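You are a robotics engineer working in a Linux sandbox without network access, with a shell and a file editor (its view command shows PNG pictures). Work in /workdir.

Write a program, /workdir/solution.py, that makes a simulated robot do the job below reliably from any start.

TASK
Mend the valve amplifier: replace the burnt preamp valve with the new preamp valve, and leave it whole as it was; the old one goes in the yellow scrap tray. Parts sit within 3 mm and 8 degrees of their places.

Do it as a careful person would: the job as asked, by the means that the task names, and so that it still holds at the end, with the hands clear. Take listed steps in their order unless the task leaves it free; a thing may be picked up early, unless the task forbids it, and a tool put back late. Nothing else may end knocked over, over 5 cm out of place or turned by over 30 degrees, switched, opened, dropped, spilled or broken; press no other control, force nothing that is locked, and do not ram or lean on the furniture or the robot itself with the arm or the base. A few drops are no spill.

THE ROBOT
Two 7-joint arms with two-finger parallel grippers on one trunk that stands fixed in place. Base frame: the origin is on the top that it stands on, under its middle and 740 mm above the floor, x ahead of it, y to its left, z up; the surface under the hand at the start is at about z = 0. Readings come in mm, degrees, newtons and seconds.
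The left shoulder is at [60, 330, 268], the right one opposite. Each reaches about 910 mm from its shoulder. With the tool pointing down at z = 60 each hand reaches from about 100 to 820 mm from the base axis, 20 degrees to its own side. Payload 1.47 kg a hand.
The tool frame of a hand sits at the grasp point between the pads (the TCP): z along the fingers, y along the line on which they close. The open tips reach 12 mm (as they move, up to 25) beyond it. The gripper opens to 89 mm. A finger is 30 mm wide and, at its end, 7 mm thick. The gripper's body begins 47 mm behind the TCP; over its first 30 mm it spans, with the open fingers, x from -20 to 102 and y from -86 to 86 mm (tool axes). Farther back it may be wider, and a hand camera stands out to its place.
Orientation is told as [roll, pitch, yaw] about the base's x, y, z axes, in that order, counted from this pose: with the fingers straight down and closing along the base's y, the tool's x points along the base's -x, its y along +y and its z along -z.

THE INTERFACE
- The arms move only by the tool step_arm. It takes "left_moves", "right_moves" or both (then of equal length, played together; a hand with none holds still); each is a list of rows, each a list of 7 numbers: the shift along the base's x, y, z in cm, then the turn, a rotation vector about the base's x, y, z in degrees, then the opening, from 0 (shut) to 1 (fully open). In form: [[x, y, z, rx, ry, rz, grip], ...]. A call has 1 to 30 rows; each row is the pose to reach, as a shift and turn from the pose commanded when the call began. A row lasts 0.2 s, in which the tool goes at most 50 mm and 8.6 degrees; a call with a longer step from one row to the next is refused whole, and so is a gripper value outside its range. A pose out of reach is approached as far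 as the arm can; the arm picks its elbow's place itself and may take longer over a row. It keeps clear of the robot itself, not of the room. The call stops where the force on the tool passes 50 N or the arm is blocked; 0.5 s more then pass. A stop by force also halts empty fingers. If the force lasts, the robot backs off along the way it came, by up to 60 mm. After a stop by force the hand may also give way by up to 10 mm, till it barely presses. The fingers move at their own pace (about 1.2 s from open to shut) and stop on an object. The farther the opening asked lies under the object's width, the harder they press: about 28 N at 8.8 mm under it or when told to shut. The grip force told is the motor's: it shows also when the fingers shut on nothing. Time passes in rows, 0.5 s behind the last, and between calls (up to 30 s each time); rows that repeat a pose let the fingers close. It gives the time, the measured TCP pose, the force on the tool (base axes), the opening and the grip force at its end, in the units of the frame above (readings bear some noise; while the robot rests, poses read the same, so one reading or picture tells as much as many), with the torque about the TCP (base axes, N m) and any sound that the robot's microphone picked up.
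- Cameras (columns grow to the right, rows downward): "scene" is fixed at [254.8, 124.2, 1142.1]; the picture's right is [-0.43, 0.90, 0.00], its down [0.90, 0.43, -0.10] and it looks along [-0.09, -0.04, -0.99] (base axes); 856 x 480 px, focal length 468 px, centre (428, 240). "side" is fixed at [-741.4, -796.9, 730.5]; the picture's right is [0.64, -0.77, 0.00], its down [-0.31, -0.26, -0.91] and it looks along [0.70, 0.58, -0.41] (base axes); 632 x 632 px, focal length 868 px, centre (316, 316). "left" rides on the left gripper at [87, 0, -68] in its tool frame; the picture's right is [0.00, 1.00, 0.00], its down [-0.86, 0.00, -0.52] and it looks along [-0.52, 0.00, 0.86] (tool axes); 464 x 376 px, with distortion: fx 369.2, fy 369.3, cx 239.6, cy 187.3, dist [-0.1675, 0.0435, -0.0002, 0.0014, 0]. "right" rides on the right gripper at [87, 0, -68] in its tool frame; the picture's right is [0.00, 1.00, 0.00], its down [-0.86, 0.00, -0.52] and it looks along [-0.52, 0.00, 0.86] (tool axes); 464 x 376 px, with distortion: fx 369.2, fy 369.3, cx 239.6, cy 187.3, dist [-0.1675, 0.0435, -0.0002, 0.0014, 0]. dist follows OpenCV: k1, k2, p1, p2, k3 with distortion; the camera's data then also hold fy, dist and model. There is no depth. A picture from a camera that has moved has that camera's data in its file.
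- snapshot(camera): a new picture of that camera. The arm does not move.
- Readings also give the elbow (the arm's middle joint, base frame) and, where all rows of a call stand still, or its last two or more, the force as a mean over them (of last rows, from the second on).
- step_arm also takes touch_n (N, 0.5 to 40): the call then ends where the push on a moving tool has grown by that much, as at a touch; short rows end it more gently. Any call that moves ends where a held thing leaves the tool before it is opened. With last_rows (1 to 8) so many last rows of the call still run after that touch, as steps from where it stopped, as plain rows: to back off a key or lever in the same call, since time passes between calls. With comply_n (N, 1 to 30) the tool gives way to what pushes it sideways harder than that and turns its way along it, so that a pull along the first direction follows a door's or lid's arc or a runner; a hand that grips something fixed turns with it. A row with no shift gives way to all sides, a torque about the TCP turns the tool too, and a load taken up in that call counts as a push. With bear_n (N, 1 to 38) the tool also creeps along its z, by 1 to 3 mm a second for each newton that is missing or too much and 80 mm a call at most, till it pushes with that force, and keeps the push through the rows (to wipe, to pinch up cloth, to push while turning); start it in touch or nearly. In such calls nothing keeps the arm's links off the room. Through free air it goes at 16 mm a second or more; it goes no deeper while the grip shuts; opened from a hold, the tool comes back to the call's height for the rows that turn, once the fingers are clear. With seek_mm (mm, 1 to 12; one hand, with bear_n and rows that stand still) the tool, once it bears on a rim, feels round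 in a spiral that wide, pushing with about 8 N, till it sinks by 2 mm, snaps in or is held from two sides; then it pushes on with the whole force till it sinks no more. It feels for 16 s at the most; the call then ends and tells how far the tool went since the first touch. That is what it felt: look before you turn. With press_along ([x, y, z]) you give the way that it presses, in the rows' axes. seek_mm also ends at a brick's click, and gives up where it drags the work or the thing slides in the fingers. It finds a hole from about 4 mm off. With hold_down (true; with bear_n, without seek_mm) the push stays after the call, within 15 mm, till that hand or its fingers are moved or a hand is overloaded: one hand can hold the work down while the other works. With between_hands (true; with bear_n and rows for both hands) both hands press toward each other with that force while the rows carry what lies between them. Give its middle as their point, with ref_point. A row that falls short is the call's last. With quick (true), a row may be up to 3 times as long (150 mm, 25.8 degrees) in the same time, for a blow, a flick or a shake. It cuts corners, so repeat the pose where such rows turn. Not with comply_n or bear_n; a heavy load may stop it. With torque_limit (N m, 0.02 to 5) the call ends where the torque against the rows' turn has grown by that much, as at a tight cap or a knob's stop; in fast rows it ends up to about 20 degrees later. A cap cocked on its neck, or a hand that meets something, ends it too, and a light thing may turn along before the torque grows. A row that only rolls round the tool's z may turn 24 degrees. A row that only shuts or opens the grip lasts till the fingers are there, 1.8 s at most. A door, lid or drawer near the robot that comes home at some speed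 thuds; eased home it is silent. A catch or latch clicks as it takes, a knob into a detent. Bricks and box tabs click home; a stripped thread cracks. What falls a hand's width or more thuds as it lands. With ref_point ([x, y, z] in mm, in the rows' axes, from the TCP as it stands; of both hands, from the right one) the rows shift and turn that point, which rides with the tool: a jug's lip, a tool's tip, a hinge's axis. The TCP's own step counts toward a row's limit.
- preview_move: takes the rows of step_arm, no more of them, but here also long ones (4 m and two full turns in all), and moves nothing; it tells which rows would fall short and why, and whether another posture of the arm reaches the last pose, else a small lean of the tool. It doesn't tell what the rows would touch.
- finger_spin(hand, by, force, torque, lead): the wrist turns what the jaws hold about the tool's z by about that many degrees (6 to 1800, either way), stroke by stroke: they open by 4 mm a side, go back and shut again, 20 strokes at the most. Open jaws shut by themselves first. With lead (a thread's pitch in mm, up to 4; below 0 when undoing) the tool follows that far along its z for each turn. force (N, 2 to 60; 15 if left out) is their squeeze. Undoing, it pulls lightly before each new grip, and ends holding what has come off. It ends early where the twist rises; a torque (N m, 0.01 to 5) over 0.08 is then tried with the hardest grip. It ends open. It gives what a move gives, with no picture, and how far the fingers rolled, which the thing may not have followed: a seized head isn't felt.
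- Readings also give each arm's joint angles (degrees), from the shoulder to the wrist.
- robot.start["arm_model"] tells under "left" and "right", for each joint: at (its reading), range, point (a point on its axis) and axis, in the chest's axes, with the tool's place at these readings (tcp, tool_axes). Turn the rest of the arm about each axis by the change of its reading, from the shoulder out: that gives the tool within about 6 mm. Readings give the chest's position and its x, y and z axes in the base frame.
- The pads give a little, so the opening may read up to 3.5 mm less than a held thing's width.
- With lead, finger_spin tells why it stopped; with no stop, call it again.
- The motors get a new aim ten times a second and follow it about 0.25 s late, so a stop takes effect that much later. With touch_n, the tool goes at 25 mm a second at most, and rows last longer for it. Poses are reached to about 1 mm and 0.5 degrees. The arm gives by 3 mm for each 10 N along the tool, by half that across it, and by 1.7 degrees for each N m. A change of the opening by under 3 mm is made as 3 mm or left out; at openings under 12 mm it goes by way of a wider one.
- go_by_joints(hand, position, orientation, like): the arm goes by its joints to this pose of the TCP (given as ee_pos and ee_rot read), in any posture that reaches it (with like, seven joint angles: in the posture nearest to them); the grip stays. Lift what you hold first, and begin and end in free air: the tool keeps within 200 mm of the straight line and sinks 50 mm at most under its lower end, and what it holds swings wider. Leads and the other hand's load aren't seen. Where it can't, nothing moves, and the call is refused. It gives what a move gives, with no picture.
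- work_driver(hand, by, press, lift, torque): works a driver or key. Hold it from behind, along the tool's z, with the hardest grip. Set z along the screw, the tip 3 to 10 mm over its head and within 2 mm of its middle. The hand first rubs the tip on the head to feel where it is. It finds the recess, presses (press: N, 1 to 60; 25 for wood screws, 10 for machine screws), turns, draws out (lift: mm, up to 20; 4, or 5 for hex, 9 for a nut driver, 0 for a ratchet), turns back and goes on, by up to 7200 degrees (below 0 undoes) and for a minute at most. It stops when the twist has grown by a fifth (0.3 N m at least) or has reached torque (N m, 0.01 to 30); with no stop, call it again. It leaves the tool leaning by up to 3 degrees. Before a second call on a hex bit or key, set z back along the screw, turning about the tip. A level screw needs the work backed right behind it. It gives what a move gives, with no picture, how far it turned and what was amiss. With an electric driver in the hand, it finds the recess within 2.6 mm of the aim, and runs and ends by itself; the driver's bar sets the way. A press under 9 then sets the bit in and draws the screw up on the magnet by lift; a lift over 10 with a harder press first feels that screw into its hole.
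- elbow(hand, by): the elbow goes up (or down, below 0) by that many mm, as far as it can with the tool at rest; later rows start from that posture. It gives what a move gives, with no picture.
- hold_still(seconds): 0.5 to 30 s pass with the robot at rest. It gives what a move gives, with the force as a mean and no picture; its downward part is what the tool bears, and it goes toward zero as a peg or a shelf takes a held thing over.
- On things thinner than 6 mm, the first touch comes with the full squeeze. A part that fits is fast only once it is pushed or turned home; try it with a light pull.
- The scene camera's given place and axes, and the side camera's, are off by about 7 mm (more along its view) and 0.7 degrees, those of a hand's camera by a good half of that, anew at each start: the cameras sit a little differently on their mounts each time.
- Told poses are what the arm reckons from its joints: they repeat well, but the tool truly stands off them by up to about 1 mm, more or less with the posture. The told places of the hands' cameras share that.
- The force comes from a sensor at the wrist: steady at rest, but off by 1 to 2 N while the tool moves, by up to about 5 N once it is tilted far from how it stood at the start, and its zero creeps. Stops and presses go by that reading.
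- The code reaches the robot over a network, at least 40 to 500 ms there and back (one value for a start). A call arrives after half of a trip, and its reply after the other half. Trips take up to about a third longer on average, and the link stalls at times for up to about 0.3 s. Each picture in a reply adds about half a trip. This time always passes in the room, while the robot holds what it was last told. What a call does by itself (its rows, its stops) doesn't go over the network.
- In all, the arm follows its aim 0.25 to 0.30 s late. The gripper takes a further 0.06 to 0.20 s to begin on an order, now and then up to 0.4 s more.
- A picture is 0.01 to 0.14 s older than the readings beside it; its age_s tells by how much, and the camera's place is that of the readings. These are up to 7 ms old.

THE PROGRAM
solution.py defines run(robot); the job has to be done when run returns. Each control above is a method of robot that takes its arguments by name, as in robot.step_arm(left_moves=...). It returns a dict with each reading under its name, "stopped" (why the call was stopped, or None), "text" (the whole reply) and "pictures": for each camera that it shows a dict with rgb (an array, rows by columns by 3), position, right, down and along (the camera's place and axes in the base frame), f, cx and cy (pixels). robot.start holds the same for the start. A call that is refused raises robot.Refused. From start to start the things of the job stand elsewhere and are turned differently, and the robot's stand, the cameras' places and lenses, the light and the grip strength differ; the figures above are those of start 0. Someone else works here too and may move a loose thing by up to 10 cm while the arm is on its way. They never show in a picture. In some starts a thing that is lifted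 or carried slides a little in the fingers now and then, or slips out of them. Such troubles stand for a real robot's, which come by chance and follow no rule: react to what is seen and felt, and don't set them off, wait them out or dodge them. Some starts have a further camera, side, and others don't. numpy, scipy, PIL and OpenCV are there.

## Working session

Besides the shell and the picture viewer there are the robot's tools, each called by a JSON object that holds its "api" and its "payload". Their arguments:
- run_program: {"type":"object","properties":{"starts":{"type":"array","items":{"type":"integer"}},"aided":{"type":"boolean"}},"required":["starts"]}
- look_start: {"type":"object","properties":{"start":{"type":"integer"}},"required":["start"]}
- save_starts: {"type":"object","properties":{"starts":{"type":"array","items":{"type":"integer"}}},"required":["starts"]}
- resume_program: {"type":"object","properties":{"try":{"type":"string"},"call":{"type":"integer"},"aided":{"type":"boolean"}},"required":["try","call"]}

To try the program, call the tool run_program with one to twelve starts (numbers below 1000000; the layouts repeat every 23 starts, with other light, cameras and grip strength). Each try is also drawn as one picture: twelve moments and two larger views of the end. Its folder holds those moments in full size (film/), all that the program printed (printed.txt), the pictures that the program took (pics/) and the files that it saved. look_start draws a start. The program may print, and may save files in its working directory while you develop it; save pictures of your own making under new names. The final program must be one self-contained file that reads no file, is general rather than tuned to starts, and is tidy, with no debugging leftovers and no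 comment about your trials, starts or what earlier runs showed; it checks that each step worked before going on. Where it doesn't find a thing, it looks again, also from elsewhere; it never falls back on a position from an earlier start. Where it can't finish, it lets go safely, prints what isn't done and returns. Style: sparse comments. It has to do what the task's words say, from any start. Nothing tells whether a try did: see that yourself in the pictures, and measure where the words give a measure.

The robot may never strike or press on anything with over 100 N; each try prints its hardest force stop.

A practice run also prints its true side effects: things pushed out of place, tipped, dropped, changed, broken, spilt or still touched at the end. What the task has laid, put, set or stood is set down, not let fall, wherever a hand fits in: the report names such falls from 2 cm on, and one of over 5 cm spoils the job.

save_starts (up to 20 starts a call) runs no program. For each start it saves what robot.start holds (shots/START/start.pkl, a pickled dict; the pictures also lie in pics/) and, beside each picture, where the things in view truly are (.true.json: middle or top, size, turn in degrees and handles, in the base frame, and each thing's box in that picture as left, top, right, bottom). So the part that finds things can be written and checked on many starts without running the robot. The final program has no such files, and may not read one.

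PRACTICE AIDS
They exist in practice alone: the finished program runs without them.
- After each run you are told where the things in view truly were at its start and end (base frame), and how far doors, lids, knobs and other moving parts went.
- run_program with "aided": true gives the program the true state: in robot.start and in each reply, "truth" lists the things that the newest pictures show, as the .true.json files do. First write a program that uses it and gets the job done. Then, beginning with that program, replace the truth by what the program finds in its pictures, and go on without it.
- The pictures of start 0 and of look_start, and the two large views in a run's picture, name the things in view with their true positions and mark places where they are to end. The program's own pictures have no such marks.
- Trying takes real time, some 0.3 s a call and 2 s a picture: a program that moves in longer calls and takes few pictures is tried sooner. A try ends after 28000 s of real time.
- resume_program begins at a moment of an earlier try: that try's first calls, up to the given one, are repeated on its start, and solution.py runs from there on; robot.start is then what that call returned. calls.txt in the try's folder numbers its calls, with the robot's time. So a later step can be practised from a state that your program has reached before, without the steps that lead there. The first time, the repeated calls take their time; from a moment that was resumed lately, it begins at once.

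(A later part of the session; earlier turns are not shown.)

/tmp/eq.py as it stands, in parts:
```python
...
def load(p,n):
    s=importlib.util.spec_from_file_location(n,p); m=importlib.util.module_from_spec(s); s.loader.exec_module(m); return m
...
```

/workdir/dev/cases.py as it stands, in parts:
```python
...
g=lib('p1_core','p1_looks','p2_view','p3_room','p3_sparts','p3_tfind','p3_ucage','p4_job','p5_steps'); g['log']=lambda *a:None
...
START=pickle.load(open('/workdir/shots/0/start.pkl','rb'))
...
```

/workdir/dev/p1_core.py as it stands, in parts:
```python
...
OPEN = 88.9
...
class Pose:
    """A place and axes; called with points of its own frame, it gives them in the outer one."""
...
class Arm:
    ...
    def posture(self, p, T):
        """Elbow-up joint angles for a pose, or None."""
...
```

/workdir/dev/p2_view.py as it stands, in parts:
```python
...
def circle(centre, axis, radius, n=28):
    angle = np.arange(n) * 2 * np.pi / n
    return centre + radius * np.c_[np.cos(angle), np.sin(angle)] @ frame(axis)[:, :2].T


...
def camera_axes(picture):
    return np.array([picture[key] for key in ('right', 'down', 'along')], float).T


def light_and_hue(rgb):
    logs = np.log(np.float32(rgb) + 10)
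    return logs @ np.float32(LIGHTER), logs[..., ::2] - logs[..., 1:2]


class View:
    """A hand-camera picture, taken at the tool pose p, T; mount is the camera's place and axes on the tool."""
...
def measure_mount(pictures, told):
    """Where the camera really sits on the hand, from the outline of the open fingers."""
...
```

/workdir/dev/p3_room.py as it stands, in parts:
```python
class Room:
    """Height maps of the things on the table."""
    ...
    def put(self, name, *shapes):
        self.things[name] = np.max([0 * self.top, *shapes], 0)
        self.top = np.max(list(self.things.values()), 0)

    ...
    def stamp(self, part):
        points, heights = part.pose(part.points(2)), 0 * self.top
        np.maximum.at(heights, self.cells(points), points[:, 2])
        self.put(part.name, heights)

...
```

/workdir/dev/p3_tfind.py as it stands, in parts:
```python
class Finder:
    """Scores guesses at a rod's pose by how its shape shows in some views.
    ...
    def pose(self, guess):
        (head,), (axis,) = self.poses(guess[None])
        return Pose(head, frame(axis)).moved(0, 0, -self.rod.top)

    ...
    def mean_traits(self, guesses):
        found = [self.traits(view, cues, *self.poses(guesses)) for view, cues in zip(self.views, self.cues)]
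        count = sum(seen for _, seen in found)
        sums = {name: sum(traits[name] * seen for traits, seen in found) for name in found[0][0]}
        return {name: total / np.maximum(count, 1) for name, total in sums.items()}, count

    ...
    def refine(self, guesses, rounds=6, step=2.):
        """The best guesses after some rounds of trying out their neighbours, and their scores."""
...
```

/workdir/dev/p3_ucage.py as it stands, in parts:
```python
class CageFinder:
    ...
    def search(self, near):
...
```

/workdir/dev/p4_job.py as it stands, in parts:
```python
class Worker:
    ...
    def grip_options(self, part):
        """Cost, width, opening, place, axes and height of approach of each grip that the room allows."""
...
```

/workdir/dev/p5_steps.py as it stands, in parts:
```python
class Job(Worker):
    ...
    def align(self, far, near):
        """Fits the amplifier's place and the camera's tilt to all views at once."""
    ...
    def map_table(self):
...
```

```bash
cd /workdir/dev; cat mont.py | head -30; cat p3_tfind.py; cat dbg.py; cat hook_drop.py
```

```text
import sys
from PIL import Image, ImageDraw
def mont(files,out,cols,scale=1.0,labels=None,crop=None):
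    ims=[Image.open(f).convert('RGB') if isinstance(f,str) else Image.fromarray(f) for f in files]
    if crop: ims=[i.crop(crop) for i in ims]
    ims=[i.resize((int(i.width*scale),int(i.height*scale)),Image.LANCZOS) for i in ims]
    w=max(i.width for i in ims);h=max(i.height for i in ims)
    rows=(len(ims)+cols-1)//cols
    M=Image.new('RGB',(w*cols,h*rows))
    for k,i in enumerate(ims):
        M.paste(i,((k%cols)*w,(k//cols)*h))
        ImageDraw.Draw(M).text(((k%cols)*w+3,(k//cols)*h+3),str(labels[k]) if labels else (files[k][-28:] if isinstance(files[k],str) else str(k)),fill=(255,255,0))
    M.save(out)
if __name__=='__main__':
    mont(sys.argv[4:],sys.argv[1],int(sys.argv[2]),float(sys.argv[3]))


class Finder:
    """Scores guesses at a rod's pose by how its shape shows in some views.

    A guess is a row: x and y of the top of the shank, the level that the rod rests on, its bearing and its tilt."""

    def __init__(self, rod, views, room, near):
        self.rod, self.views, self.room, self.near = rod, views, room.without(rod), near
        self.props = self.room.widened(4)
        self.cues, self.bustle = [], []
        for view in views:
            scale = view.K[0, 0] / np.linalg.norm(view.eye - near)
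            light = cv2.GaussianBlur(view.light, (0, 0), np.sqrt(max((.7 * scale) ** 2 - .5, .1)))
            slope = np.hypot(*np.gradient(light)) * scale
            self.cues.append(np.float32(np.dstack([light, slope / (slope + .045), view.hue])))
            plain = np.maximum(1 - np.linalg.norm(view.hue, axis=-1) / .4, 0)
            self.bustle.append(cv2.GaussianBlur(np.float32(self.cues[-1][..., 1] * plain), (0, 0), 7 * scale))

    def poses(self, guesses):
        rod = self.rod
        x, y, level, yaw, tilt = guesses.T
        cos, sin, yaw = np.cos(np.radians(tilt)), np.sin(np.radians(tilt)), np.radians(yaw)
        rise = np.max([rod.top * cos + rod.base * sin, rod.shank * cos + rod.width / 2 * sin], 0)
        return np.c_[x, y, level + rise], np.c_[sin * np.cos(yaw), sin * np.sin(yaw), cos]

    def pose(self, guess):
        (head,), (axis,) = self.poses(guess[None])
        return Pose(head, frame(axis)).moved(0, 0, -self.rod.top)

    def guess(self, pose):
        head, axis = pose([0, 0, self.rod.top]), pose.R[:, 2]
        guess = np.array([[*head[:2], 0, bearing(axis), np.degrees(np.arccos(np.clip(axis[2], -1, 1)))]])
        guess[0, 4] = 0 if guess[0, 4] < 10 else 90 if guess[0, 4] > 82 else guess[0, 4]
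        guess[0, 2] = head[2] - self.poses(guess)[0][0, 2]
        return guess

    def traits(self, view, cues, heads, axes):
        radius, shank, dome = self.rod.width / 2, self.rod.shank, self.rod.domed
        rays = unit(view.eye - heads)
        facing = (axes * rays).sum(1, keepdims=True)
        across = unit(np.cross(axes, rays) + 1e-6)
        head, foot, right, ahead = (view.pixel(heads + offset) @ [[1], [1j]] for offset in
                                    (0, -shank * axes, radius * across, radius * np.cross(rays, across)))
        shrink = 1 / (1 + facing * shank / np.linalg.norm(view.eye - heads, axis=1, keepdims=True)) - 1

        def probe(down, x, y, image=cues):
            """The cues at a share of the way down the shank, and x, y radii to its side and toward its head."""
            z = head + (foot - head) * down + (1 + shrink * down) * ((right - head) * x + (ahead - head) * y)
            return sample(image, np.stack([z.real, z.imag], -1))

        def rims(gap):
            x, y = np.cos(np.linspace(.45, 2.7, 5)), np.sin(np.linspace(.45, 2.7, 5))
            return dict(side=probe(np.repeat([.1, .37, .63, .9], 2), np.tile([1, -1], 4) * (1 + gap), 0),
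                        head=probe(0, x * (1 + gap), y * (np.maximum(abs(facing), dome) + gap)),
                        foot=probe(1, x * (1 + gap), -y * (abs(facing) + gap)),
                        neck=probe(0, x * .85, -y * (facing + gap)))

        def front(down, x, depth=1., shift=0.):
            return probe(down, x, shift - facing * np.sqrt(depth ** 2 - x ** 2))

        def end(down, size):
            return probe(down, size * around[0], size * around[1] * abs(facing))[..., 0]

        def bands(downs, half, n):
            return probe(np.repeat(downs, n), np.tile(np.linspace(-half, half, n), 2), 0).reshape(len(heads), 2, n, -1)

        def comb(down):
            """How much more the light changes across the axis than along it."""
            light = bands([down - .05, down + .05], .6, 9)[..., 0]
            return np.tanh((abs(np.diff(light, axis=2)).mean(1) - abs(np.diff(light, axis=1))[:, 0, 1:]) / .1)

        inner, outer, three = rims(-.26), rims(.28), np.array([-.45, 0, .45])
        around = np.cos(np.arange(6) * np.pi / 3), np.sin(np.arange(6) * np.pi / 3)
        cap = probe(0, .38 * around[0], .38 * around[1] + .25 * dome * (1 - abs(facing)))
        body = front(np.repeat([.25, .5, .7], 3), np.tile(three, 3))
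        outside = np.concatenate([outer['side'], outer['head'], outer['foot']], 1)
        ground = np.median(outside[..., 0], 1)[:, None]
        found = dict(busy_cap=np.c_[cap[..., 1], inner['head'][..., 1]],
                     busy_body=body[..., 1], busy_ground=outside[..., 1],
                     tint=np.minimum(np.linalg.norm(np.concatenate([cap, body], 1)[..., 2:], axis=-1) / .4, 1),
                     cap=np.tanh((cap[..., 0] - ground) / .4), band=np.tanh((body[:, :3, 0] - ground) / .4),
                     core=np.tanh((body[:, 3:, 0] - ground) / .4))
        for name in inner:
            change = outer[name] - inner[name]
            found['dark_' + name] = np.tanh(change[..., 0] / .25)
            found['sharp_' + name] = np.tanh(abs(change[..., 0]) / .25 + abs(change[..., 2:]).sum(-1) / .25)
        sideways = np.clip(2.5 - 3 * abs(facing), 0, 1)
        if dome:
            rings = [front(np.repeat([.11, .84], 3), np.tile(three, 2), .86, shift)[..., 0] for shift in (0, -.2, .2)]
            pip, pins = probe(-.37, np.array([0, -.55, .55]), 0), probe(1.13, three, 0)
            red = bands([.6, .8], 1.25, 11)[..., 2].mean(1)
            ridge = red[:, 1:-1] - np.maximum(red[:, 2:], red[:, :-2])
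            found.update(rings=np.tanh((rings[0] - (rings[1] + rings[2]) / 2) / .08),
                         pip=np.tanh((pip[:, 1:, 0].min(1, keepdims=True) - pip[:, :1, 0]) / .15) * sideways,
                         pins=comb(1.13) * sideways, comb_cap=comb(-.14) * sideways, busy_pins=pins[..., 1] * sideways,
                         busy_pip=(pip[:, :1, 1] - pip[:, 1:, 1]) * sideways,
                         busy_beyond=probe(1.37, three, 0)[..., 1] * sideways,
                         bright_pins=np.tanh((pins[..., 0] - probe(.94, three, 0)[..., 0]) / .3) * sideways,
                         stripe=np.tanh(ridge.max(1, keepdims=True) / .15))
        else:
            face, mouth = np.clip(3 * facing - .3, 0, 1), np.clip(-3 * facing - .3, 0, 1)
            inside, beyond = (front(np.repeat([gap, 1 - gap], 3), np.tile(three, 2))[..., 0] for gap in (.06, -.06))
            shine = body[..., 0].reshape(-1, 3, 3).max(2) - inner['side'][..., 0].mean(1)[:, None]
            found.update(hole=np.tanh((end(0, .72) - end(0, .15) - .2) / .4) * face,
                         face_lip=np.tanh(abs(end(0, .93) - end(0, .65)) / .3) * face,
                         mouth=np.tanh(ground - end(1, .65)) * mouth,
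                         lip=np.tanh((end(1, .93) - end(1, .65)) / .3) * mouth,
                         mouth_spot=np.tanh((end(1, .72) - end(1, .15) - .2) / .4) * mouth,
                         face_seen=face, mouth_seen=mouth,
                         ends=np.tanh((inside - beyond) / .3) * sideways, comb=np.c_[comb(.2), comb(.8)] * sideways,
                         streak=np.tanh(shine / .5))
        seen = probe(np.array([0, 0, 0, 1]), np.array([-1, 0, 1, 0]), np.array([0, 1, 0, 0]), view.clear).min(1) > .5
        seen &= self.room.in_sight(view.eye, heads + 4 * UP)
        return {name: values.mean(1) for name, values in found.items()}, seen

    def mean_traits(self, guesses):
        found = [self.traits(view, cues, *self.poses(guesses)) for view, cues in zip(self.views, self.cues)]
        count = sum(seen for _, seen in found)
        sums = {name: sum(traits[name] * seen for traits, seen in found) for name in found[0][0]}
        return {name: total / np.maximum(count, 1) for name, total in sums.items()}, count

    def score(self, guesses):
        traits, count = self.mean_traits(guesses)
        heads, axes = self.poses(guesses)
        level, tilt = guesses[:, 2], guesses[:, 4]
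        scores = [sum(weight * traits.get(name, 1) for name, weight in looks.items()) for looks in self.rod.looks]
        score = np.where(tilt == 0, *scores)
        sunk = self.room.depth(heads[:, None] - axes[:, None] * self.rod.shank * [[0], [.5], [1]]) + 2
        unpropped = (tilt < 32) | (self.props.at(heads) < level + 8)
        seen = count / len(self.views)
        return (np.minimum(score, score * np.sqrt(seen)) - 3 * (1 - seen) - 9 * (seen == 0)
                - np.clip(sunk / 6, 0, 5) - (tilt % 90 > 0) * (.3 + 4 * unpropped) - (level > 30))

    def seeds(self, radius):
        xy = self.room.xy[self.room.xy[..., 0] > Room.EDGE]
        top, seeds = self.room.at(xy), []
        places = np.r_[np.c_[xy, 0 * top][top < 30], np.c_[xy, top][np.isin(top, Room.SHELVES)]]
        away = np.linalg.norm(places[:, :2] - self.near[:2], axis=1)
        places = places[away < radius + away.min()]
        for tilt, turns in ((0, 1), (45, 10), (72, 14), (90, 20)):
            guesses = np.c_[places, np.full((len(places), 2), [0, tilt])]
            heads = self.poses(guesses)[0]
            seen = [sample(view.clear, view.pixel(heads)) * self.room.in_sight(view.eye, heads + 4 * UP)
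                    for view in self.views]
            busy = sum(sample(image, view.pixel(heads)) * share
                       for view, image, share in zip(self.views, self.bustle, seen))
            best = np.argsort(-busy / np.maximum(sum(seen), 1))[:900]
            seeds += [guesses[best] + [0, 0, 0, yaw, 0] for yaw in np.arange(turns) * 360 / turns]
        return np.concatenate(seeds)

    def refine(self, guesses, rounds=6, step=2.):
        """The best guesses after some rounds of trying out their neighbours, and their scores."""
        random = np.random.default_rng(0)
        for i in range(rounds):
            guesses = guesses[:max(120 >> i, 6)]
            nudges = random.normal(size=(len(guesses), 40, 5)) * [1, 1, 0, 4, 4] * step * .7 ** i
            nudges[:, 0] = 0
            nudges[..., 4] *= guesses[:, 4:] % 90 > 0
            tried = guesses[:, None] + nudges
            scores = self.score(tried.reshape(-1, 5)).reshape(len(guesses), -1)
            order = np.argsort(-scores.max(1))
            guesses, scores = tried[order, scores.argmax(1)[order]], scores.max(1)[order]
        return guesses, scores

    def search(self, radius):
        seeds = self.seeds(radius)
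        return self.refine(seeds[np.argsort(-self.score(seeds))])

import pickle as _pk
_D={}
def log(*a):
    if a[0]=='TAG': _D['spy'].tag='_'.join(a[1:]).replace(' ','_'); return
    if a[0] in('found','sight','off','refit','TROUBLE','stripe'): a=a+tuple(_truth(a))
    with open('log.txt','a') as f: print(*[np.round(x,2) if isinstance(x,(np.ndarray,float)) else x for x in a],file=f)
class Spy:
    def __init__(s,r): s.r=r; s.start=r.start; s.Refused=r.Refused; s.n=0; s.truth={}; s.tag=''; s.note(r.start); s.pics=[]; s.last=r.start; _D['spy']=s
    def note(s,o):
        for t in o.get('truth',[]): s.truth[t['name']+('_top' if 'top' in t else '')]=t
    def __getattr__(s,name):
        def call(**kw):
            s.n+=1
            try: o=getattr(s.r,name)(**kw)
            except s.Refused as e:
                log(s.n,name,'REFUSED',str(e)[:200]); raise
            s.note(o)
            opt={k:v for k,v in kw.items() if not k.endswith('_moves') and k not in('position','orientation','like','hand')}
            h='right' if 'right_moves' in kw or kw.get('hand')=='right' else 'left'
            if name=='snapshot':
                p=dict(o['pictures'][kw['camera']]); p.pop('rgb')
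                s.pics.append(dict(n=s.n,tag=s.tag,cam=kw['camera'],pic=p,truth=o.get('truth'),pos=s.last['left_ee_pos'],rot=s.last['left_ee_rot'],w=s.last['left_grip_width']))
                cv2.imwrite(f"v{s.n:03d}_{s.tag}.png",o['pictures'][kw['camera']]['rgb'][...,::-1])
                _pk.dump(s.pics,open('pics.pkl','wb'))
                log(s.n,'snap',s.tag)
            elif name=='preview_move':
                if 'every row is in reach' not in o['text']: log(s.n,'preview',o['text'][:120])
            else:
                s.last=o
                extra=[l[:150] for l in o['text'].split('\n') if not l.startswith(('left_','right_','time','chest','left joints allow','right joints allow'))]
                log(s.n,name[:4],h[0],'t',o['time'],o[h+'_ee_pos'],o[h+'_ee_rot'],'F',o[h+'_contact_force'],'M',o[h+'_moment'],'w',o[h+'_grip_width'],'J',[int(j) for j in o[h+'_joint angles']],opt or '',extra or '')
            return o
        return call

NAMES={'cage':'valve cage','shield':'valve shield','burnt':'burnt preamp valve','new':'new preamp valve','socket':'new preamp valve'}
def _truth(a):
    s=_D['spy']; t=s.truth.get(NAMES.get(s.tag.split('_')[0]))
    return ['| T',t['centre'],t['yaw'],t['tilt']] if t else []
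def log_job(job):
    _D['job']=job
    if 'hook' in globals(): hook(job)

MODE='rod'
def hook(job):
    rng=np.random.default_rng(int(job.robot.start['pictures']['left']['rgb'].sum()))
    spy=job.robot; real=spy.__getattr__('step_arm')
    if MODE=='cage': plan=[['cage',0,int(rng.integers(19,29))]]
    else: plan=[[n,int(rng.integers(0,2)) if n=='shield' else 0,int(rng.integers(6,34))] for n in rng.choice(['shield','burnt valve','new valve'],2,replace=False)]
    log('PLAN',plan); st=dict(last=None,count={})
    def step(**kw):
        part=job.held; rows=kw['left_moves']
        if part is not st['last'] and part: st['count'][part.name]=st['count'].get(part.name,-1)+1
        st['last']=part
        for pl in plan:
            if part and pl[0]==part.name and st['count'][part.name]>=pl[1] and len(kw)==1 and rows[0][6]==0 and len(rows)>2:
                if pl[2]>=len(rows): pl[2]-=len(rows); continue
                k=pl[2]; plan.remove(pl)
                rows=rows[:k]+[r[:6]+[(part.span+12)/OPEN] for r in (rows+rows[-1:]*2)[k:k+2]]
                real(left_moves=rows); o=real(left_moves=[[0,0,0,0,0,0,0]]); log('DROP',part.name,o['left_ee_pos'])
                return dict(o,stopped='left the tool')
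        return real(**kw)
    spy.step_arm=step
    if MODE=='cage':
        def stop():
            raise SystemExit
        job.take_shield_off=job.scrap_old_valve=job.fit_new_valve=job.put_shield_on=job.put_cage_on=lambda:None
```

```bash
cd /workdir/runs/054_start1031; python3 - <<'E'
import glob,json,numpy as np,cv2
fs=sorted(glob.glob('pics/*_left.png'))[11:35]
ims=[]
for f in fs:
    im=cv2.imread(f); j=json.load(open(f[:-4]+'.json'))
    R=np.array([j['right'],j['down'],j['along']]); q=R@(np.array([60,248,13])-j['position'])
    u,v=j['cx']+j['f']*q[0]/q[2],j['cy']+j['f']*q[1]/q[2]
    if q[2]>0: cv2.circle(im,(int(u),int(v)),55,(0,255,0),1)
    cv2.putText(im,f[5:8],(5,25),0,.8,(0,255,255),2)
    ims.append(cv2.resize(im,(310,250),interpolation=cv2.INTER_AREA))
cv2.imwrite('/tmp/m.png',np.vstack([np.hstack(ims[i:i+6]) for i in range(0,24,6)]))
E
```

```text
(no output)
```

View /tmp/m.png

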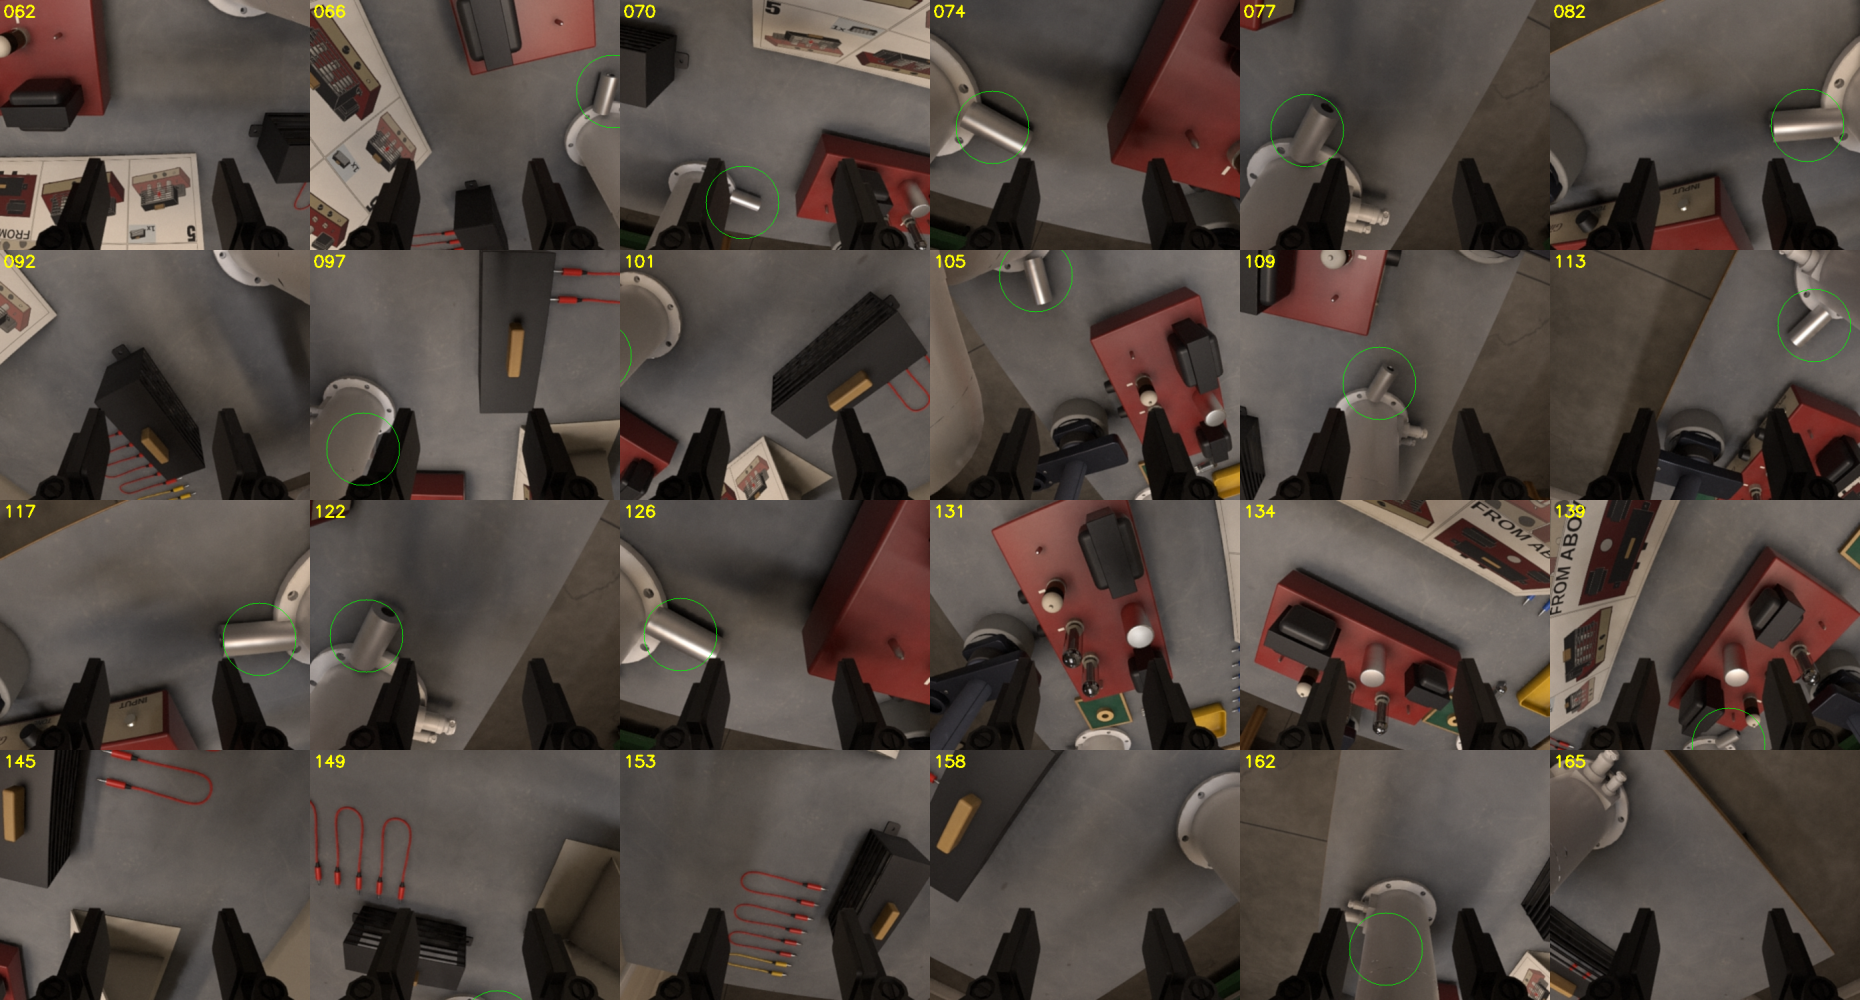

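```bash
cd /workdir/dev; cat p3_room.py; sed -n '/^def hand_boxes/,/^class Arm/p' p1_core.py; cat base.py | head -60; ls /workdir/runs/054_start1031; cat /workdir/runs/054_start1031/pics/074_left.json
```

```text
class Room:
    """Height maps of the things on the table."""
    CELL, CORNER, EDGE, SHELVES = 3., np.array([-210., -570.]), -72, (4, 12, DECK, DECK + 8)

    def __init__(self):
        self.xy = self.CORNER + self.CELL * np.moveaxis(np.mgrid[:300, :480], 0, -1)
        self.things, self.top = {}, np.zeros(self.xy.shape[:2])
        self.bare = self.top > 0

    def block(self, pose, half, height):
        return height * (abs((self.xy - pose.p[:2]) @ pose.R[:2, :2]) < np.add(half, 1.5)).all(-1)

    def disc(self, centre, radius, height):
        return height * (np.linalg.norm(self.xy - centre[:2], axis=-1) < radius + 1.5)

    def put(self, name, *shapes):
        self.things[name] = np.max([0 * self.top, *shapes], 0)
        self.top = np.max(list(self.things.values()), 0)

    def cells(self, points):
        index = np.rint((points[..., :2] - self.CORNER) / self.CELL).astype(int)
        return tuple(np.moveaxis(np.clip(index, 0, np.subtract(self.top.shape, 1)), -1, 0))

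    def stamp(self, part):
        points, heights = part.pose(part.points(2)), 0 * self.top
        np.maximum.at(heights, self.cells(points), points[:, 2])
        self.put(part.name, heights)

    def at(self, points):
        return self.top[self.cells(points)]

    def without(self, part):
        rest = copy.copy(self)
        rest.things = dict(self.things)
        rest.put(part.name)
        return rest

    def widened(self, cells):
        wide = copy.copy(self)
        wide.top = ndimage.maximum_filter(self.top, 2 * cells + 1)
        return wide

    def without_margins(self):
        lean = copy.copy(self)
        lean.top = np.max([ndimage.minimum_filter(top, 11 if name == 'leaflet' else 3)
                           for name, top in self.things.items()], 0)
        return lean

    def depth(self, points):
        return (self.at(points) - points[..., 2]).max(-1)

    def in_sight(self, eye, points):
        steps = np.arange(12, 230, 12)[:, None]
        return self.depth(points[..., None, :] + unit(eye - points)[..., None, :] * steps) < 0

    def spread(self, view, image, z):
        """A picture laid out on the level z, and where it shows that level."""
        uv = view.pixel(np.dstack([self.xy, np.full(self.top.shape, z)]))
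        seen = sample(view.clear, uv)
        return sample(np.float32(image), uv) * seen, seen

    def match(self, views, colour, z, half, within=True):
        """The rectangle that holds the most of a colour, with the least of it round about."""
        shown, seen = np.sum([self.spread(view, view.mask(colour), z) for view in views], 0)
        shown = shown / np.maximum(seen, 1) * within
        n = int(np.hypot(*half) / self.CELL) + 8
        offsets = self.CELL * np.moveaxis(np.mgrid[-n:n + 1, -n:n + 1], 0, -1)
        best = -1, None
        for yaw in range(-90, 90, 4):
            beyond = (abs(offsets @ spin([0, 0, yaw])[:2, :2]) - half).max(-1)
            inner = np.clip(.5 - beyond / self.CELL, 0, 1)
            outer = (beyond < 15) - inner
            score = cv2.filter2D(shown, -1, inner / inner.sum() - .3 * outer / outer.sum())
            if score.max() > best[0]:
                best = score.max(), Pose().moved(*self.xy.reshape(-1, 2)[score.argmax()], 0, yaw)
        return best

    def scan(self, views):
        """Marks the bare table, and as a steep slope whatever bounds it at the back."""
        level, x = np.median(views[0].light[views[0].mask('grey')]), self.xy[..., 0]
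        for view in views:
            calm = np.hypot(*np.gradient(cv2.GaussianBlur(view.light, (0, 0), 1))) < .035
            self.bare |= self.spread(view, view.mask('grey') & calm & (abs(view.light - level) < .45), 0)[0] > .9
        self.bare = ndimage.binary_closing(self.bare)
        self.put('leaflet')
        unknown = ~self.bare & (self.widened(10).top == 0) & (x > 260) & (np.cumsum(self.bare & (x > 0), 0) > 15)
        depth = np.cumsum(np.cumsum(ndimage.uniform_filter(unknown * 1., 15) > .6, 0) > 0, 0) * self.CELL
        depth = ndimage.grey_closing(ndimage.grey_opening(depth, (1, 15)), (1, 41))
        self.put('leaflet', np.minimum(2.3 * ndimage.maximum_filter(depth, 15), 285))
import numpy as np, cv2, pickle
from scipy.spatial.transform import Rotation as Rot
from PIL import Image
R0=np.diag([-1.,1,-1])
def rpy(r=0,p=0,y=0): return Rot.from_euler('xyz',[r,p,y],degrees=True)
class Bot:
    def __init__(s,robot):
        s.r=robot; s.last=robot.start
        s.cmd={h:(np.array(robot.start[h+'_ee_pos'],float),rpy(*robot.start[h+'_ee_rot'])) for h in('left','right')}
        s.g={h:robot.start[h+'_grip_width']/88.9 for h in('left','right')}
        s.n=0
    def show(s,h,o,tag=''):
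        log(tag,'t',o['time'],o[h+'_ee_pos'],o[h+'_ee_rot'],'F',o[h+'_contact_force'],'M',o[h+'_moment'],'w',o[h+'_grip_width'],o[h+'_finger_force'],'J',o[h+'_joint angles'],'stop',o['stopped'],list(o.get('pictures',{})))
        extra=[l for l in o['text'].split('\n') if not l.startswith(('left_','right_','time','chest','left joints allow','right joints allow'))]
        if extra: log('    ',extra)
    def sync(s,h):
        s.cmd[h]=(np.array(s.last[h+'_ee_pos'],float),rpy(*s.last[h+'_ee_rot']))
    def go(s,h,p=None,R=None,g=None,step=35,astep=7,hold=0,**kw):
        p0,Q0=s.cmd[h]
        p=p0 if p is None else np.array(p,float)
        R=Q0 if R is None else (R if isinstance(R,Rot) else rpy(*R))
        g=s.g[h] if g is None else g
        g=min(max(g,0),1)
        rv=(R*Q0.inv()).as_rotvec(degrees=True)
        n=max(1,int(np.ceil(max(np.linalg.norm(p-p0)/step,np.linalg.norm(rv)/astep))))
        k=0
        while k<n:
            m=min(30-hold,n-k)
            rows=[[*((p-p0)*(i+1)/n/10),*(rv*(i+1)/n),g] for i in range(m)]
            if k+m==n: rows+= [rows[-1]]*hold
            o=s.r.step_arm(**{h+'_moves':[[float(x) for x in r] for r in rows]},**kw)
            s.last=o;k+=m
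            if o['stopped']: break
        s.cmd[h]=(p,R);s.g[h]=g
        if o['stopped'] or any(k in kw for k in('bear_n','comply_n')): s.sync(h)
        s.show(h,o,f'go {np.round(p,1)}')
        return o
    def snap(s,c,name=None):
        o=s.r.snapshot(camera=c)
        p=o['pictures'][c]
        name=name or f's{s.n:02d}';s.n+=1
        Image.fromarray(p['rgb']).save(f'{name}_{c}.png')
        pickle.dump({'pic':p,'o':{k:v for k,v in o.items() if k!='pictures'}},open(f'{name}_{c}.pkl','wb'))
        return p
def log(*a):
    with open('log.txt','a') as f: print(*a,file=f)
calls.txt
film
film.png
pics
printed.txt
solution.py
{"position": [188.3, 209.1, 184.9], "right": [0.3414, -0.94, -0.0019], "down": [-0.8034, -0.2928, 0.5186], "along": [-0.488, -0.1754, -0.855], "f": 369.2, "cx": 239.6, "cy": 187.3, "fy": 369.3, "dist": [-0.1675, 0.0435, -0.0002, 0.0014, 0], "model": "radial", "age_s": 0.049}
```

```bash
cd /workdir/dev; cat t_cf4.py; cat p2_view.py | sed -n 1,110p
```

```text
import sys,time,pickle,types
from cases import *
globals().update({k:v for k,v in g.items() if k!='log'})
np.set_printoptions(precision=1,suppress=True)
for d in sys.argv[1:]:
    V=load(d,['cage_far','cage_near'])[:6]; t=[t for t in V[-1].info['truth'] if t['name']=='valve cage'][0]
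    job=Job(types.SimpleNamespace(start=START)); job.room=room_of(d,False)
    pose=job.spot_cage(V,np.array(t['centre'])); print(d,t['centre'],t['tilt'],pose([0,0,55]),(pose.R*100).round().T.tolist())
    c=job.cage; c.pose=pose; job.arm.p=np.array([250,400,300.]); room=job.room.without_margins()
    for cost,w,p,T in c.grasps():
        pts=p+job.hull(w+8,0)@T.T; dep=room.at(pts)-pts[:,2]; i=dep.argmax()
        print(int(cost),w,p,T[:,2],'reach',job.arm.may_reach(p,T,178),'depth %.0f'%dep.max(),pts[i],job.hull(w+8,0)[i],'fore %.0f'%job.forearm_lift(p,T))


def line(a, b, n=10):
    return np.linspace(np.array(a, float), np.array(b, float), n)


def thin_out(poses, step):
    """Keeps as few poses as make rows of a step's length without cutting corners."""
    points, kept = np.array([p for p, _ in poses]), [0]
    for i in range(2, len(poses)):
        run = points[kept[-1]:i + 1] - points[kept[-1]]
        length, turn = np.linalg.norm(run[-1]), np.linalg.norm(rotvec(poses[i][1] @ poses[kept[-1]][1].T))
        if length > step or turn > 8 or np.linalg.norm(np.cross(run, run[-1]), axis=1).max() > 3 * length:
            kept.append(i - 1)
    return [poses[i] for i in kept[1:]]


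def frame(axis):
    """Axes, as columns, whose z is the given direction and whose y is level."""
    level = unit(np.cross(UP, axis) + [1e-9, 2e-9, 0])
    return np.c_[np.cross(level, axis), level, axis]


def circle(centre, axis, radius, n=28):
    angle = np.arange(n) * 2 * np.pi / n
    return centre + radius * np.c_[np.cos(angle), np.sin(angle)] @ frame(axis)[:, :2].T


def rectangle(half, heights, n=9):
    """The four sides, anticlockwise from the one toward +x, each at its own height."""
    corners = np.array([[1, -1], [1, 1], [-1, 1], [-1, -1], [1, -1]]) * half
    return [line([*corners[i], z], [*corners[i + 1], z], n + 2)[1:-1]
            for i, z in enumerate(np.broadcast_to(heights, 4))]


def block_outline(pose, half, low, top, view, n=9):
    """What bounds a block seen from above: a side's lower edge if it faces the eye, else its upper edge."""
    eye = pose.inverse()(view.eye)[:2]
    return [pose(side) for side in rectangle(half, np.where(np.r_[eye, -eye] > np.r_[half, half], low, top), n)]


def sample(image, uv):
    flat = np.float32(uv).reshape(-1, 1, 2)
    parts = [cv2.remap(image, flat[i:i + 32000], None, cv2.INTER_LINEAR, borderMode=cv2.BORDER_CONSTANT)
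             for i in range(0, len(flat), 32000)]
    return np.concatenate(parts).reshape(uv.shape[:-1] + image.shape[2:])


def tip_reach(opening):
    return np.interp(opening, [0, 20, 42, 65, OPEN], [25.3, 25.6, 24.2, 20, 12])


def hand_boxes(opening):
    """The hand as boxes (low corner, high corner) in tool axes; the first six are the fingers."""
    y, z = opening / 2, tip_reach(opening)
    finger = [([-16, y, z - 42], [16, y + 7.5, z]), ([-9, y, z - 45], [9, y + 13, z - 12]),
              ([-21, y + 3, z - 58], [21, y + 22, z - 36])]
    links = [([-19, y + 3, z - 66], [19, y + 34, z - 52]), ([-19, 10, -68], [19, y + 46, z - 64])]
    mirror = lambda boxes: [([a[0], -b[1], a[2]], [b[0], -a[1], b[2]]) for a, b in boxes]
    body = [([-25, -55, -110], [25, 55, -47]), ([-38, -45, -300], [45, 45, -75]), ([-58, -18, -125], [0, 18, -85]),
            ([40, -20, -115], [75, 20, -85]), ([75, -16, -105], [113, 16, -68])]
    return np.array(finger + mirror(finger) + links + mirror(links) + body, float)


def box_points(low, high, step):
    axes = [np.linspace(a, b, int((b - a) / step) + 2) for a, b in zip(low, high)]
    points = np.stack(np.meshgrid(*axes), -1).reshape(-1, 3)
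    return points[((points == low) | (points == high)).any(1)]


def camera_axes(picture):
    return np.array([picture[key] for key in ('right', 'down', 'along')], float).T


def light_and_hue(rgb):
    logs = np.log(np.float32(rgb) + 10)
    return logs @ np.float32(LIGHTER), logs[..., ::2] - logs[..., 1:2]


class View:
    """A hand-camera picture, taken at the tool pose p, T; mount is the camera's place and axes on the tool."""

    def __init__(self, picture, p, T, mount, opening, grey=0.):
        fx, fy = picture['f'], picture.get('fy', picture['f'])
        self.K = np.array([[fx, 0, picture['cx']], [0, fy, picture['cy']], [0, 0, 1]])
        self.dist = np.array(picture.get('dist', np.zeros(5)), float)
        self.p, self.T, self.opening = p, T, opening
        self.eye, self.axes = p + T @ mount[0], T @ mount[1]
        self.rgb = cv2.GaussianBlur(np.float32(picture['rgb']), (0, 0), .7)
        self.light, self.hue = light_and_hue(self.rgb)
        self.hue -= grey
        self.clear = np.ones_like(self.light)
        for low, high in hand_boxes(opening)[:6]:
            corners = self.pixel(self.p + box_points(low, high, 15) @ self.T.T)
            cv2.fillConvexPoly(self.clear, cv2.convexHull(np.int32(corners.round())), 0)
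        self.clear = cv2.erode(self.clear, np.ones((5, 5)), borderValue=0)

    def pixel(self, points):
        x, y, z = np.moveaxis((points - self.eye) @ self.axes, -1, 0)
        x, y = x / np.maximum(z, 1), y / np.maximum(z, 1)
        k1, k2, p1, p2, k3 = self.dist
        r = np.minimum(x * x + y * y, 1.2)
        scale = 1 + r * (k1 + r * (k2 + r * k3)) + 2 * (p1 * y + p2 * x)
        return np.stack([x * scale + p2 * r, y * scale + p1 * r], -1) * self.K.diagonal()[:2] + self.K[:2, 2]

    def mask(self, colour):
        red, blue = self.hue[..., 0], self.hue[..., 1]
        return {'red': (red > .13) & (blue > -.15), 'wood': (red > .05) & (blue < -.18) & (blue > -.5),
                'yellow': (red > .05) & (blue < -.48), 'green': red < -.25,
                'grey': (abs(red) < .09) & (abs(blue) < .14)}[colour]
```

```bash
cd /workdir/dev; cat cases.py; cat > t_col.py <<'E'
import sys,json,glob,types
from cases import *
globals().update({k:v for k,v in g.items() if k!='log'})
np.set_printoptions(precision=1,suppress=True)
d='/workdir/runs/054_start1031/pics/'
job=Job(types.SimpleNamespace(start=START))
def shot(n):
    j=json.load(open(d+f'{n:03d}_left.json')); j['rgb']=cv2.imread(d+f'{n:03d}_left.png')[...,::-1].copy()
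    T=camera_axes(j)@job.told[1].T
    return j,np.array(j['position'])-T@job.told[0],T
job.shots=[shot(n) for n in (6,9,11)]
pics=[s[0] for s in job.shots]
job.mount=measure_mount(pics,job.told); job.grey=np.median([light_and_hue(p['rgb'])[1] for p in pics],(0,1,2))
far=job.map_table(); job.align(far,[View(*shot(n),job.mount,OPEN,job.grey) for n in (15,19,22)]); job.map_table()
job.cage.pose=Pose([294,483,0]); job.room.stamp(job.cage)
rod=job.shield; near=np.array([62,245,13.])
for ns in ((74,77,82),(117,122,126)):
    V=[View(*shot(n),job.mount,56,job.grey) for n in ns]
    F=Finder(rod,V,job.room,near); G,S=F.search(45); print(G[:3],S[:3])
    t=np.array([[53,220,0,-104,90.]]); G,S=F.refine(t.repeat(6,0),4,1.); print('true',G[0],S[0],F.mean_traits(G[:1])[1])
    F=Finder(rod,V,Room(),near) if 0 else F
    import copy
    r=copy.copy(job.room); r.things=dict(r.things); r.put('robot'); F=Finder(rod,V,r,near);G,S=F.search(45); print('no robot',G[0],S[0],F.pose(G[0])([0,0,28.5]))
rod.pose=F.pose(G[0]); job.arm.p=np.array([250,200,300.])
O=sorted(job.grip_options(rod),key=lambda o:o[0]); print(len(O))
for o in O[:10]: print(o[0],o[1:3],o[3],o[4][:,2],o[4][:,0],o[5],job.arm.posture(o[3],o[4]))
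E
OMP_NUM_THREADS=1 python3 t_col.py
```

```text
import sys,pickle,os; sys.path.insert(0,'/workdir/dev')
from ds import *
import types
g=lib('p1_core','p1_looks','p2_view','p3_room','p3_sparts','p3_tfind','p3_ucage','p4_job','p5_steps'); g['log']=lambda *a:None
N={'v':'new preamp valve','d':'new preamp valve','s':'valve shield','o':'burnt preamp valve'}
START=pickle.load(open('/workdir/shots/0/start.pkl','rb'))
def offline(d):
    """mount, grey, room things for a run"""
    f=f'/tmp/cache_{d}.pkl'
    if os.path.exists(f): return pickle.load(open(f,'rb'))
    S=[p for p in shots(d) if p['tag']=='survey']
    job=g['Job'](types.SimpleNamespace(start=START))
    job.shots=[(p['pic'],np.array(p['pos'],float),g['camera_axes'](p['pic'])@TOLD[1].T) for p in S]; job.told=TOLD
    pictures=[s[0] for s in job.shots]; job.mount=g['measure_mount'](pictures,TOLD); job.grey=np.median([g['light_and_hue'](p['rgb'])[1] for p in pictures],(0,1,2))
    far=job.map_table(); near=[mkview(p,job.mount,job.grey) for p in shots(d,['cage_round','cage'])[:3]]
    try: job.align(far,near); job.map_table()
    except g['Trouble'] as e: print(d,'no align',len(near))
    out=dict(mount=job.mount,grey=job.grey,things={k:v.astype(np.float16) for k,v in job.room.things.items()},bare=job.room.bare)
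    pickle.dump(out,open(f,'wb')); return out
def mkview(p,mount,grey):
    q=p['pic']; T=np.array([q[k] for k in('right','down','along')]).T@TOLD[1].T
    v=g['View'](q,np.array(p['pos'],float),T,mount,p['w'],grey); v.info=p; return v
def load(d,tags):
    o=offline(d); return [mkview(p,o['mount'],o['grey']) for p in shots(d,tags)]
def room_of(d,cage=True):
    o=offline(d); r=g['Room'](); r.things={k:v.astype(float) for k,v in o['things'].items()}; r.bare=o['bare']
    r.put('x' if cage else 'cage'); return r
RUNS=[d.split('/')[-1] for d in sorted(glob.glob('/workdir/runs/01[0-4]_*'))]
def cases(runs=RUNS):
    for d in runs:
        P=pickle.load(open(f'/workdir/runs/{d}/pics.pkl','rb'))
        for k in 'vsod':
            T=[t for p in P if p['tag'] in(k+'far',k+'near') for t in p['truth'] if t['name']==N[k]]
            if T: yield d,k,T[-1]
[[ 51.6 222.7   0.  256.2  90. ]
 [ 51.6 222.8   0.  256.3  90. ]
 [ 51.5 222.8   0.  256.2  90. ]] [-2.4 -2.4 -2.4]
true [  51.5  222.7    0.  -104.    90. ] -2.4443430584729606 [2]
no robot [ 51.4 222.9   0.  256.   90. ] 2.5496433887743035 [ 58.3 250.5  13. ]
[[ 84.8 266.3   0.  219.1  90. ]
 [ 75.  268.2   0.   63.6  90. ]
 [ 49.1 222.4   0.  255.5  90. ]] [-4.2 -4.5 -4.6]
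true [  52.1  223.5    0.  -105.1   90. ] -4.917994709353671 [1]
no robot [ 49.1 222.4   0.  256.2  90. ] 0.3706063819922589 [ 55.9 250.1  13. ]
19
168.42646341966724 (26, 44) [ 52.1 234.5  31.5] [ 0.1  0.4 -0.9] [-0.2 -0.9 -0.4] 42.0 None
198.42646341966724 (26, 37) [ 52.1 234.5  31.5] [ 0.1  0.4 -0.9] [-0.2 -0.9 -0.4] 42.0 None
211.47798269582114 (26, 34) [ 52.1 234.5  31.5] [ 0.1  0.4 -0.9] [-0.2 -0.9 -0.4] 42.0 None
215.89229557495605 (26, 34) [ 54.  234.1  31.4] [-0.   0.4 -0.9] [-0.3 -0.9 -0.4] 42.0 None
215.90385354821092 (26, 34) [ 50.2 235.   31.4] [ 0.2  0.3 -0.9] [-0.2 -0.9 -0.4] 42.0 None
300.3449112919489 (26, 44) [ 47.5 215.7  31.8] [ 0.1  0.3 -0.9] [-0.2 -0.9 -0.3] 42.0 None
330.3449112919489 (26, 37) [ 47.5 215.7  31.8] [ 0.1  0.3 -0.9] [-0.2 -0.9 -0.3] 42.0 None
417.3447387877542 (26, 34) [ 47.7 216.7  29. ] [ 0.1  0.3 -0.9] [-0.2 -0.9 -0.3] 42.0 None
420.3449112919489 (26, 34) [ 47.5 215.7  31.8] [ 0.1  0.3 -0.9] [-0.2 -0.9 -0.3] 42.0 None
491.47798269582114 (26, 34) [ 52.1 234.5  31.5] [ 0.1  0.4 -0.9] [-0.2 -0.9 -0.4] 42.0 None
```

```bash
cd /workdir/dev; python3 - <<'E'
import pickle
S=pickle.load(open('/workdir/shots/0/start.pkl','rb')); print(S['arm_model']['left']); print(S.keys())
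E
cat hook_flip.py | head -30; cat t_reach.py | head -30; ls /workdir/runs | tail -5; ls /workdir/runs | grep -v "_start" | head
```

```text
{'at': [22.17, -6.68, 18.94, 107.73, 2.23, 78.42, -139.44], 'range': [[-175.0, 175.0], [-116.0, 118.0], [-175.0, 175.0], [-3.0, 181.0], [-175.0, 175.0], [-95.0, 178.0], [-175.0, 175.0]], 'point': [[60.0, 330.0, 0.0], [60.0, 330.0, 0.0], [28.4, 342.9, 291.0], [67.7, 308.5, 296.8], [332.4, 77.9, 305.1], [332.4, 77.9, 305.1], [390.4, 28.3, 208.3]], 'axis': [[0.0, 0.0, -1.0], [0.3774, 0.9261, 0.0], [0.1077, -0.0439, -0.9932], [0.6555, 0.7542, 0.0378], [-0.7448, 0.6374, 0.1976], [0.6502, 0.7598, -0.0004], [-0.0021, 0.0024, 1.0]], 'slides': [False, False, False, False, False, False, False], 'tcp': [390.7, 27.9, 58.5], 'tool_axes': [[-1.0, 0.0, -0.0021], [0.0, 1.0, -0.0024], [0.0021, -0.0024, -1.0]]}
dict_keys(['stopped', 'text', 'time', 'left_ee_pos', 'left_ee_rot', 'left_contact_force', 'left_moment', 'left_grip_width', 'left_finger_force', 'left_joint angles', 'left_elbow', 'right_ee_pos', 'right_ee_rot', 'right_contact_force', 'right_moment', 'right_grip_width', 'right_finger_force', 'right_joint angles', 'right_elbow', 'chest position', 'chest axes', 'pictures', 'arm_model'])

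def hook(job):
    rng=np.random.default_rng(int(job.robot.start['pictures']['left']['rgb'].sum()))
    spy=job.robot; real=spy.__getattr__('step_arm')
    plan=[['shield',0,int(rng.integers(21,25))]]
    log('PLAN',plan); st=dict(last=None,count={},flips=0)
    def step(**kw):
        part=job.held; rows=kw['left_moves']
        if part is not st['last'] and part: st['count'][part.name]=st['count'].get(part.name,-1)+1
        st['last']=part
        for pl in plan:
            if part and pl[0]==part.name and st['count'][part.name]>=pl[1] and len(kw)==1 and rows[0][6]==0 and len(rows)>2:
                if pl[2]>=len(rows): pl[2]-=len(rows); continue
                k=pl[2]; plan.remove(pl)
                rows=rows[:k]+[r[:6]+[(part.span+12)/OPEN] for r in (rows+rows[-1:]*2)[k:k+2]]
                real(left_moves=rows); o=real(left_moves=[[0,0,0,0,0,0,0]]); log('DROP',part.name,o['left_ee_pos'])
                return dict(o,stopped='left the tool')
        return real(**kw)
    spy.step_arm=step
    loc=job.locate_rod
    def locate_rod(rod,count):
        v=loc(rod,count)
        if not rod.upright() and not st['flips']:
            st['flips']+=1; rod.pose=rod.pose@Pose(UP*57,spin([0,180,0])); log('FLIPPED')
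        return v
    job.locate_rod=locate_rod
    job.scrap_old_valve=job.fit_new_valve=job.put_cage_on=lambda:None
from cases import *
globals().update({k:v for k,v in g.items() if k!='log'})
import collections,time
def mk(d,cage=True):
    job=Job(types.SimpleNamespace(start=START)); job.room=room_of(d,cage); return job
def why(job,part,extra=18):
    arm,room=job.arm,job.room.without(part); hull=job.hull(part.width+extra,1.5); c=collections.Counter(); best=[]
    for cost,span,p,T in part.grasps():
        hull=job.hull(span+extra,1.5)
        pts=p+hull@T.T; dep=room.at(pts)-pts[:,2]; i=dep.argmax()
        r=(int(not arm.may_reach(p,T,165)), int(room.depth(pts)>=0), int(job.forearm_lift(p,T)>=0))
        c[r]+=1
        best.append((sum(r),float(max(round(dep.max(),1),0)),round(cost),r,hull[i].round().tolist(),pts[i].round().tolist(),round(job.forearm_lift(p,T)),round(arm.wrist_angle(p,T)),rotvec(T@DOWN).round().tolist(),p.round().tolist()))
    print(extra,dict(c))
    for b in sorted(best,key=lambda b:b[:3])[:2]: print('  ',b)
if __name__=='__main__':
  ims=[]
  for d,part,X in [('019_start64',Valve('new valve'),[24.1,-217.7,0,185.3,90]),('019_start60',Valve('new valve'),[305,-8,0,171,90]),('019_start62',Valve('new valve'),[345,-275.8,0,287,90]),('019_start63',Valve('new valve'),[273,-245.7,0,171,90]),('019_start67',Valve('new valve'),[247.9,-79.5,0,114,90])]:
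    job=mk(d); f=Finder(part,[],job.room,np.zeros(3)); part.pose=f.pose(np.array(X,float)); print(d,part.name,X); why(job,part); why(job,part,10)
    job.room.stamp(part); im=cv2.applyColorMap(np.uint8(np.clip(np.sqrt(job.room.top)*18,0,255)),cv2.COLORMAP_JET)[::-1,::-1][20:260,130:460]; ims.append(im.copy())
  mont(ims,'/tmp/m1.png',3,1.3)
054_start1031
054_start1032
054_start1033
054_start1034
054_start1035
```

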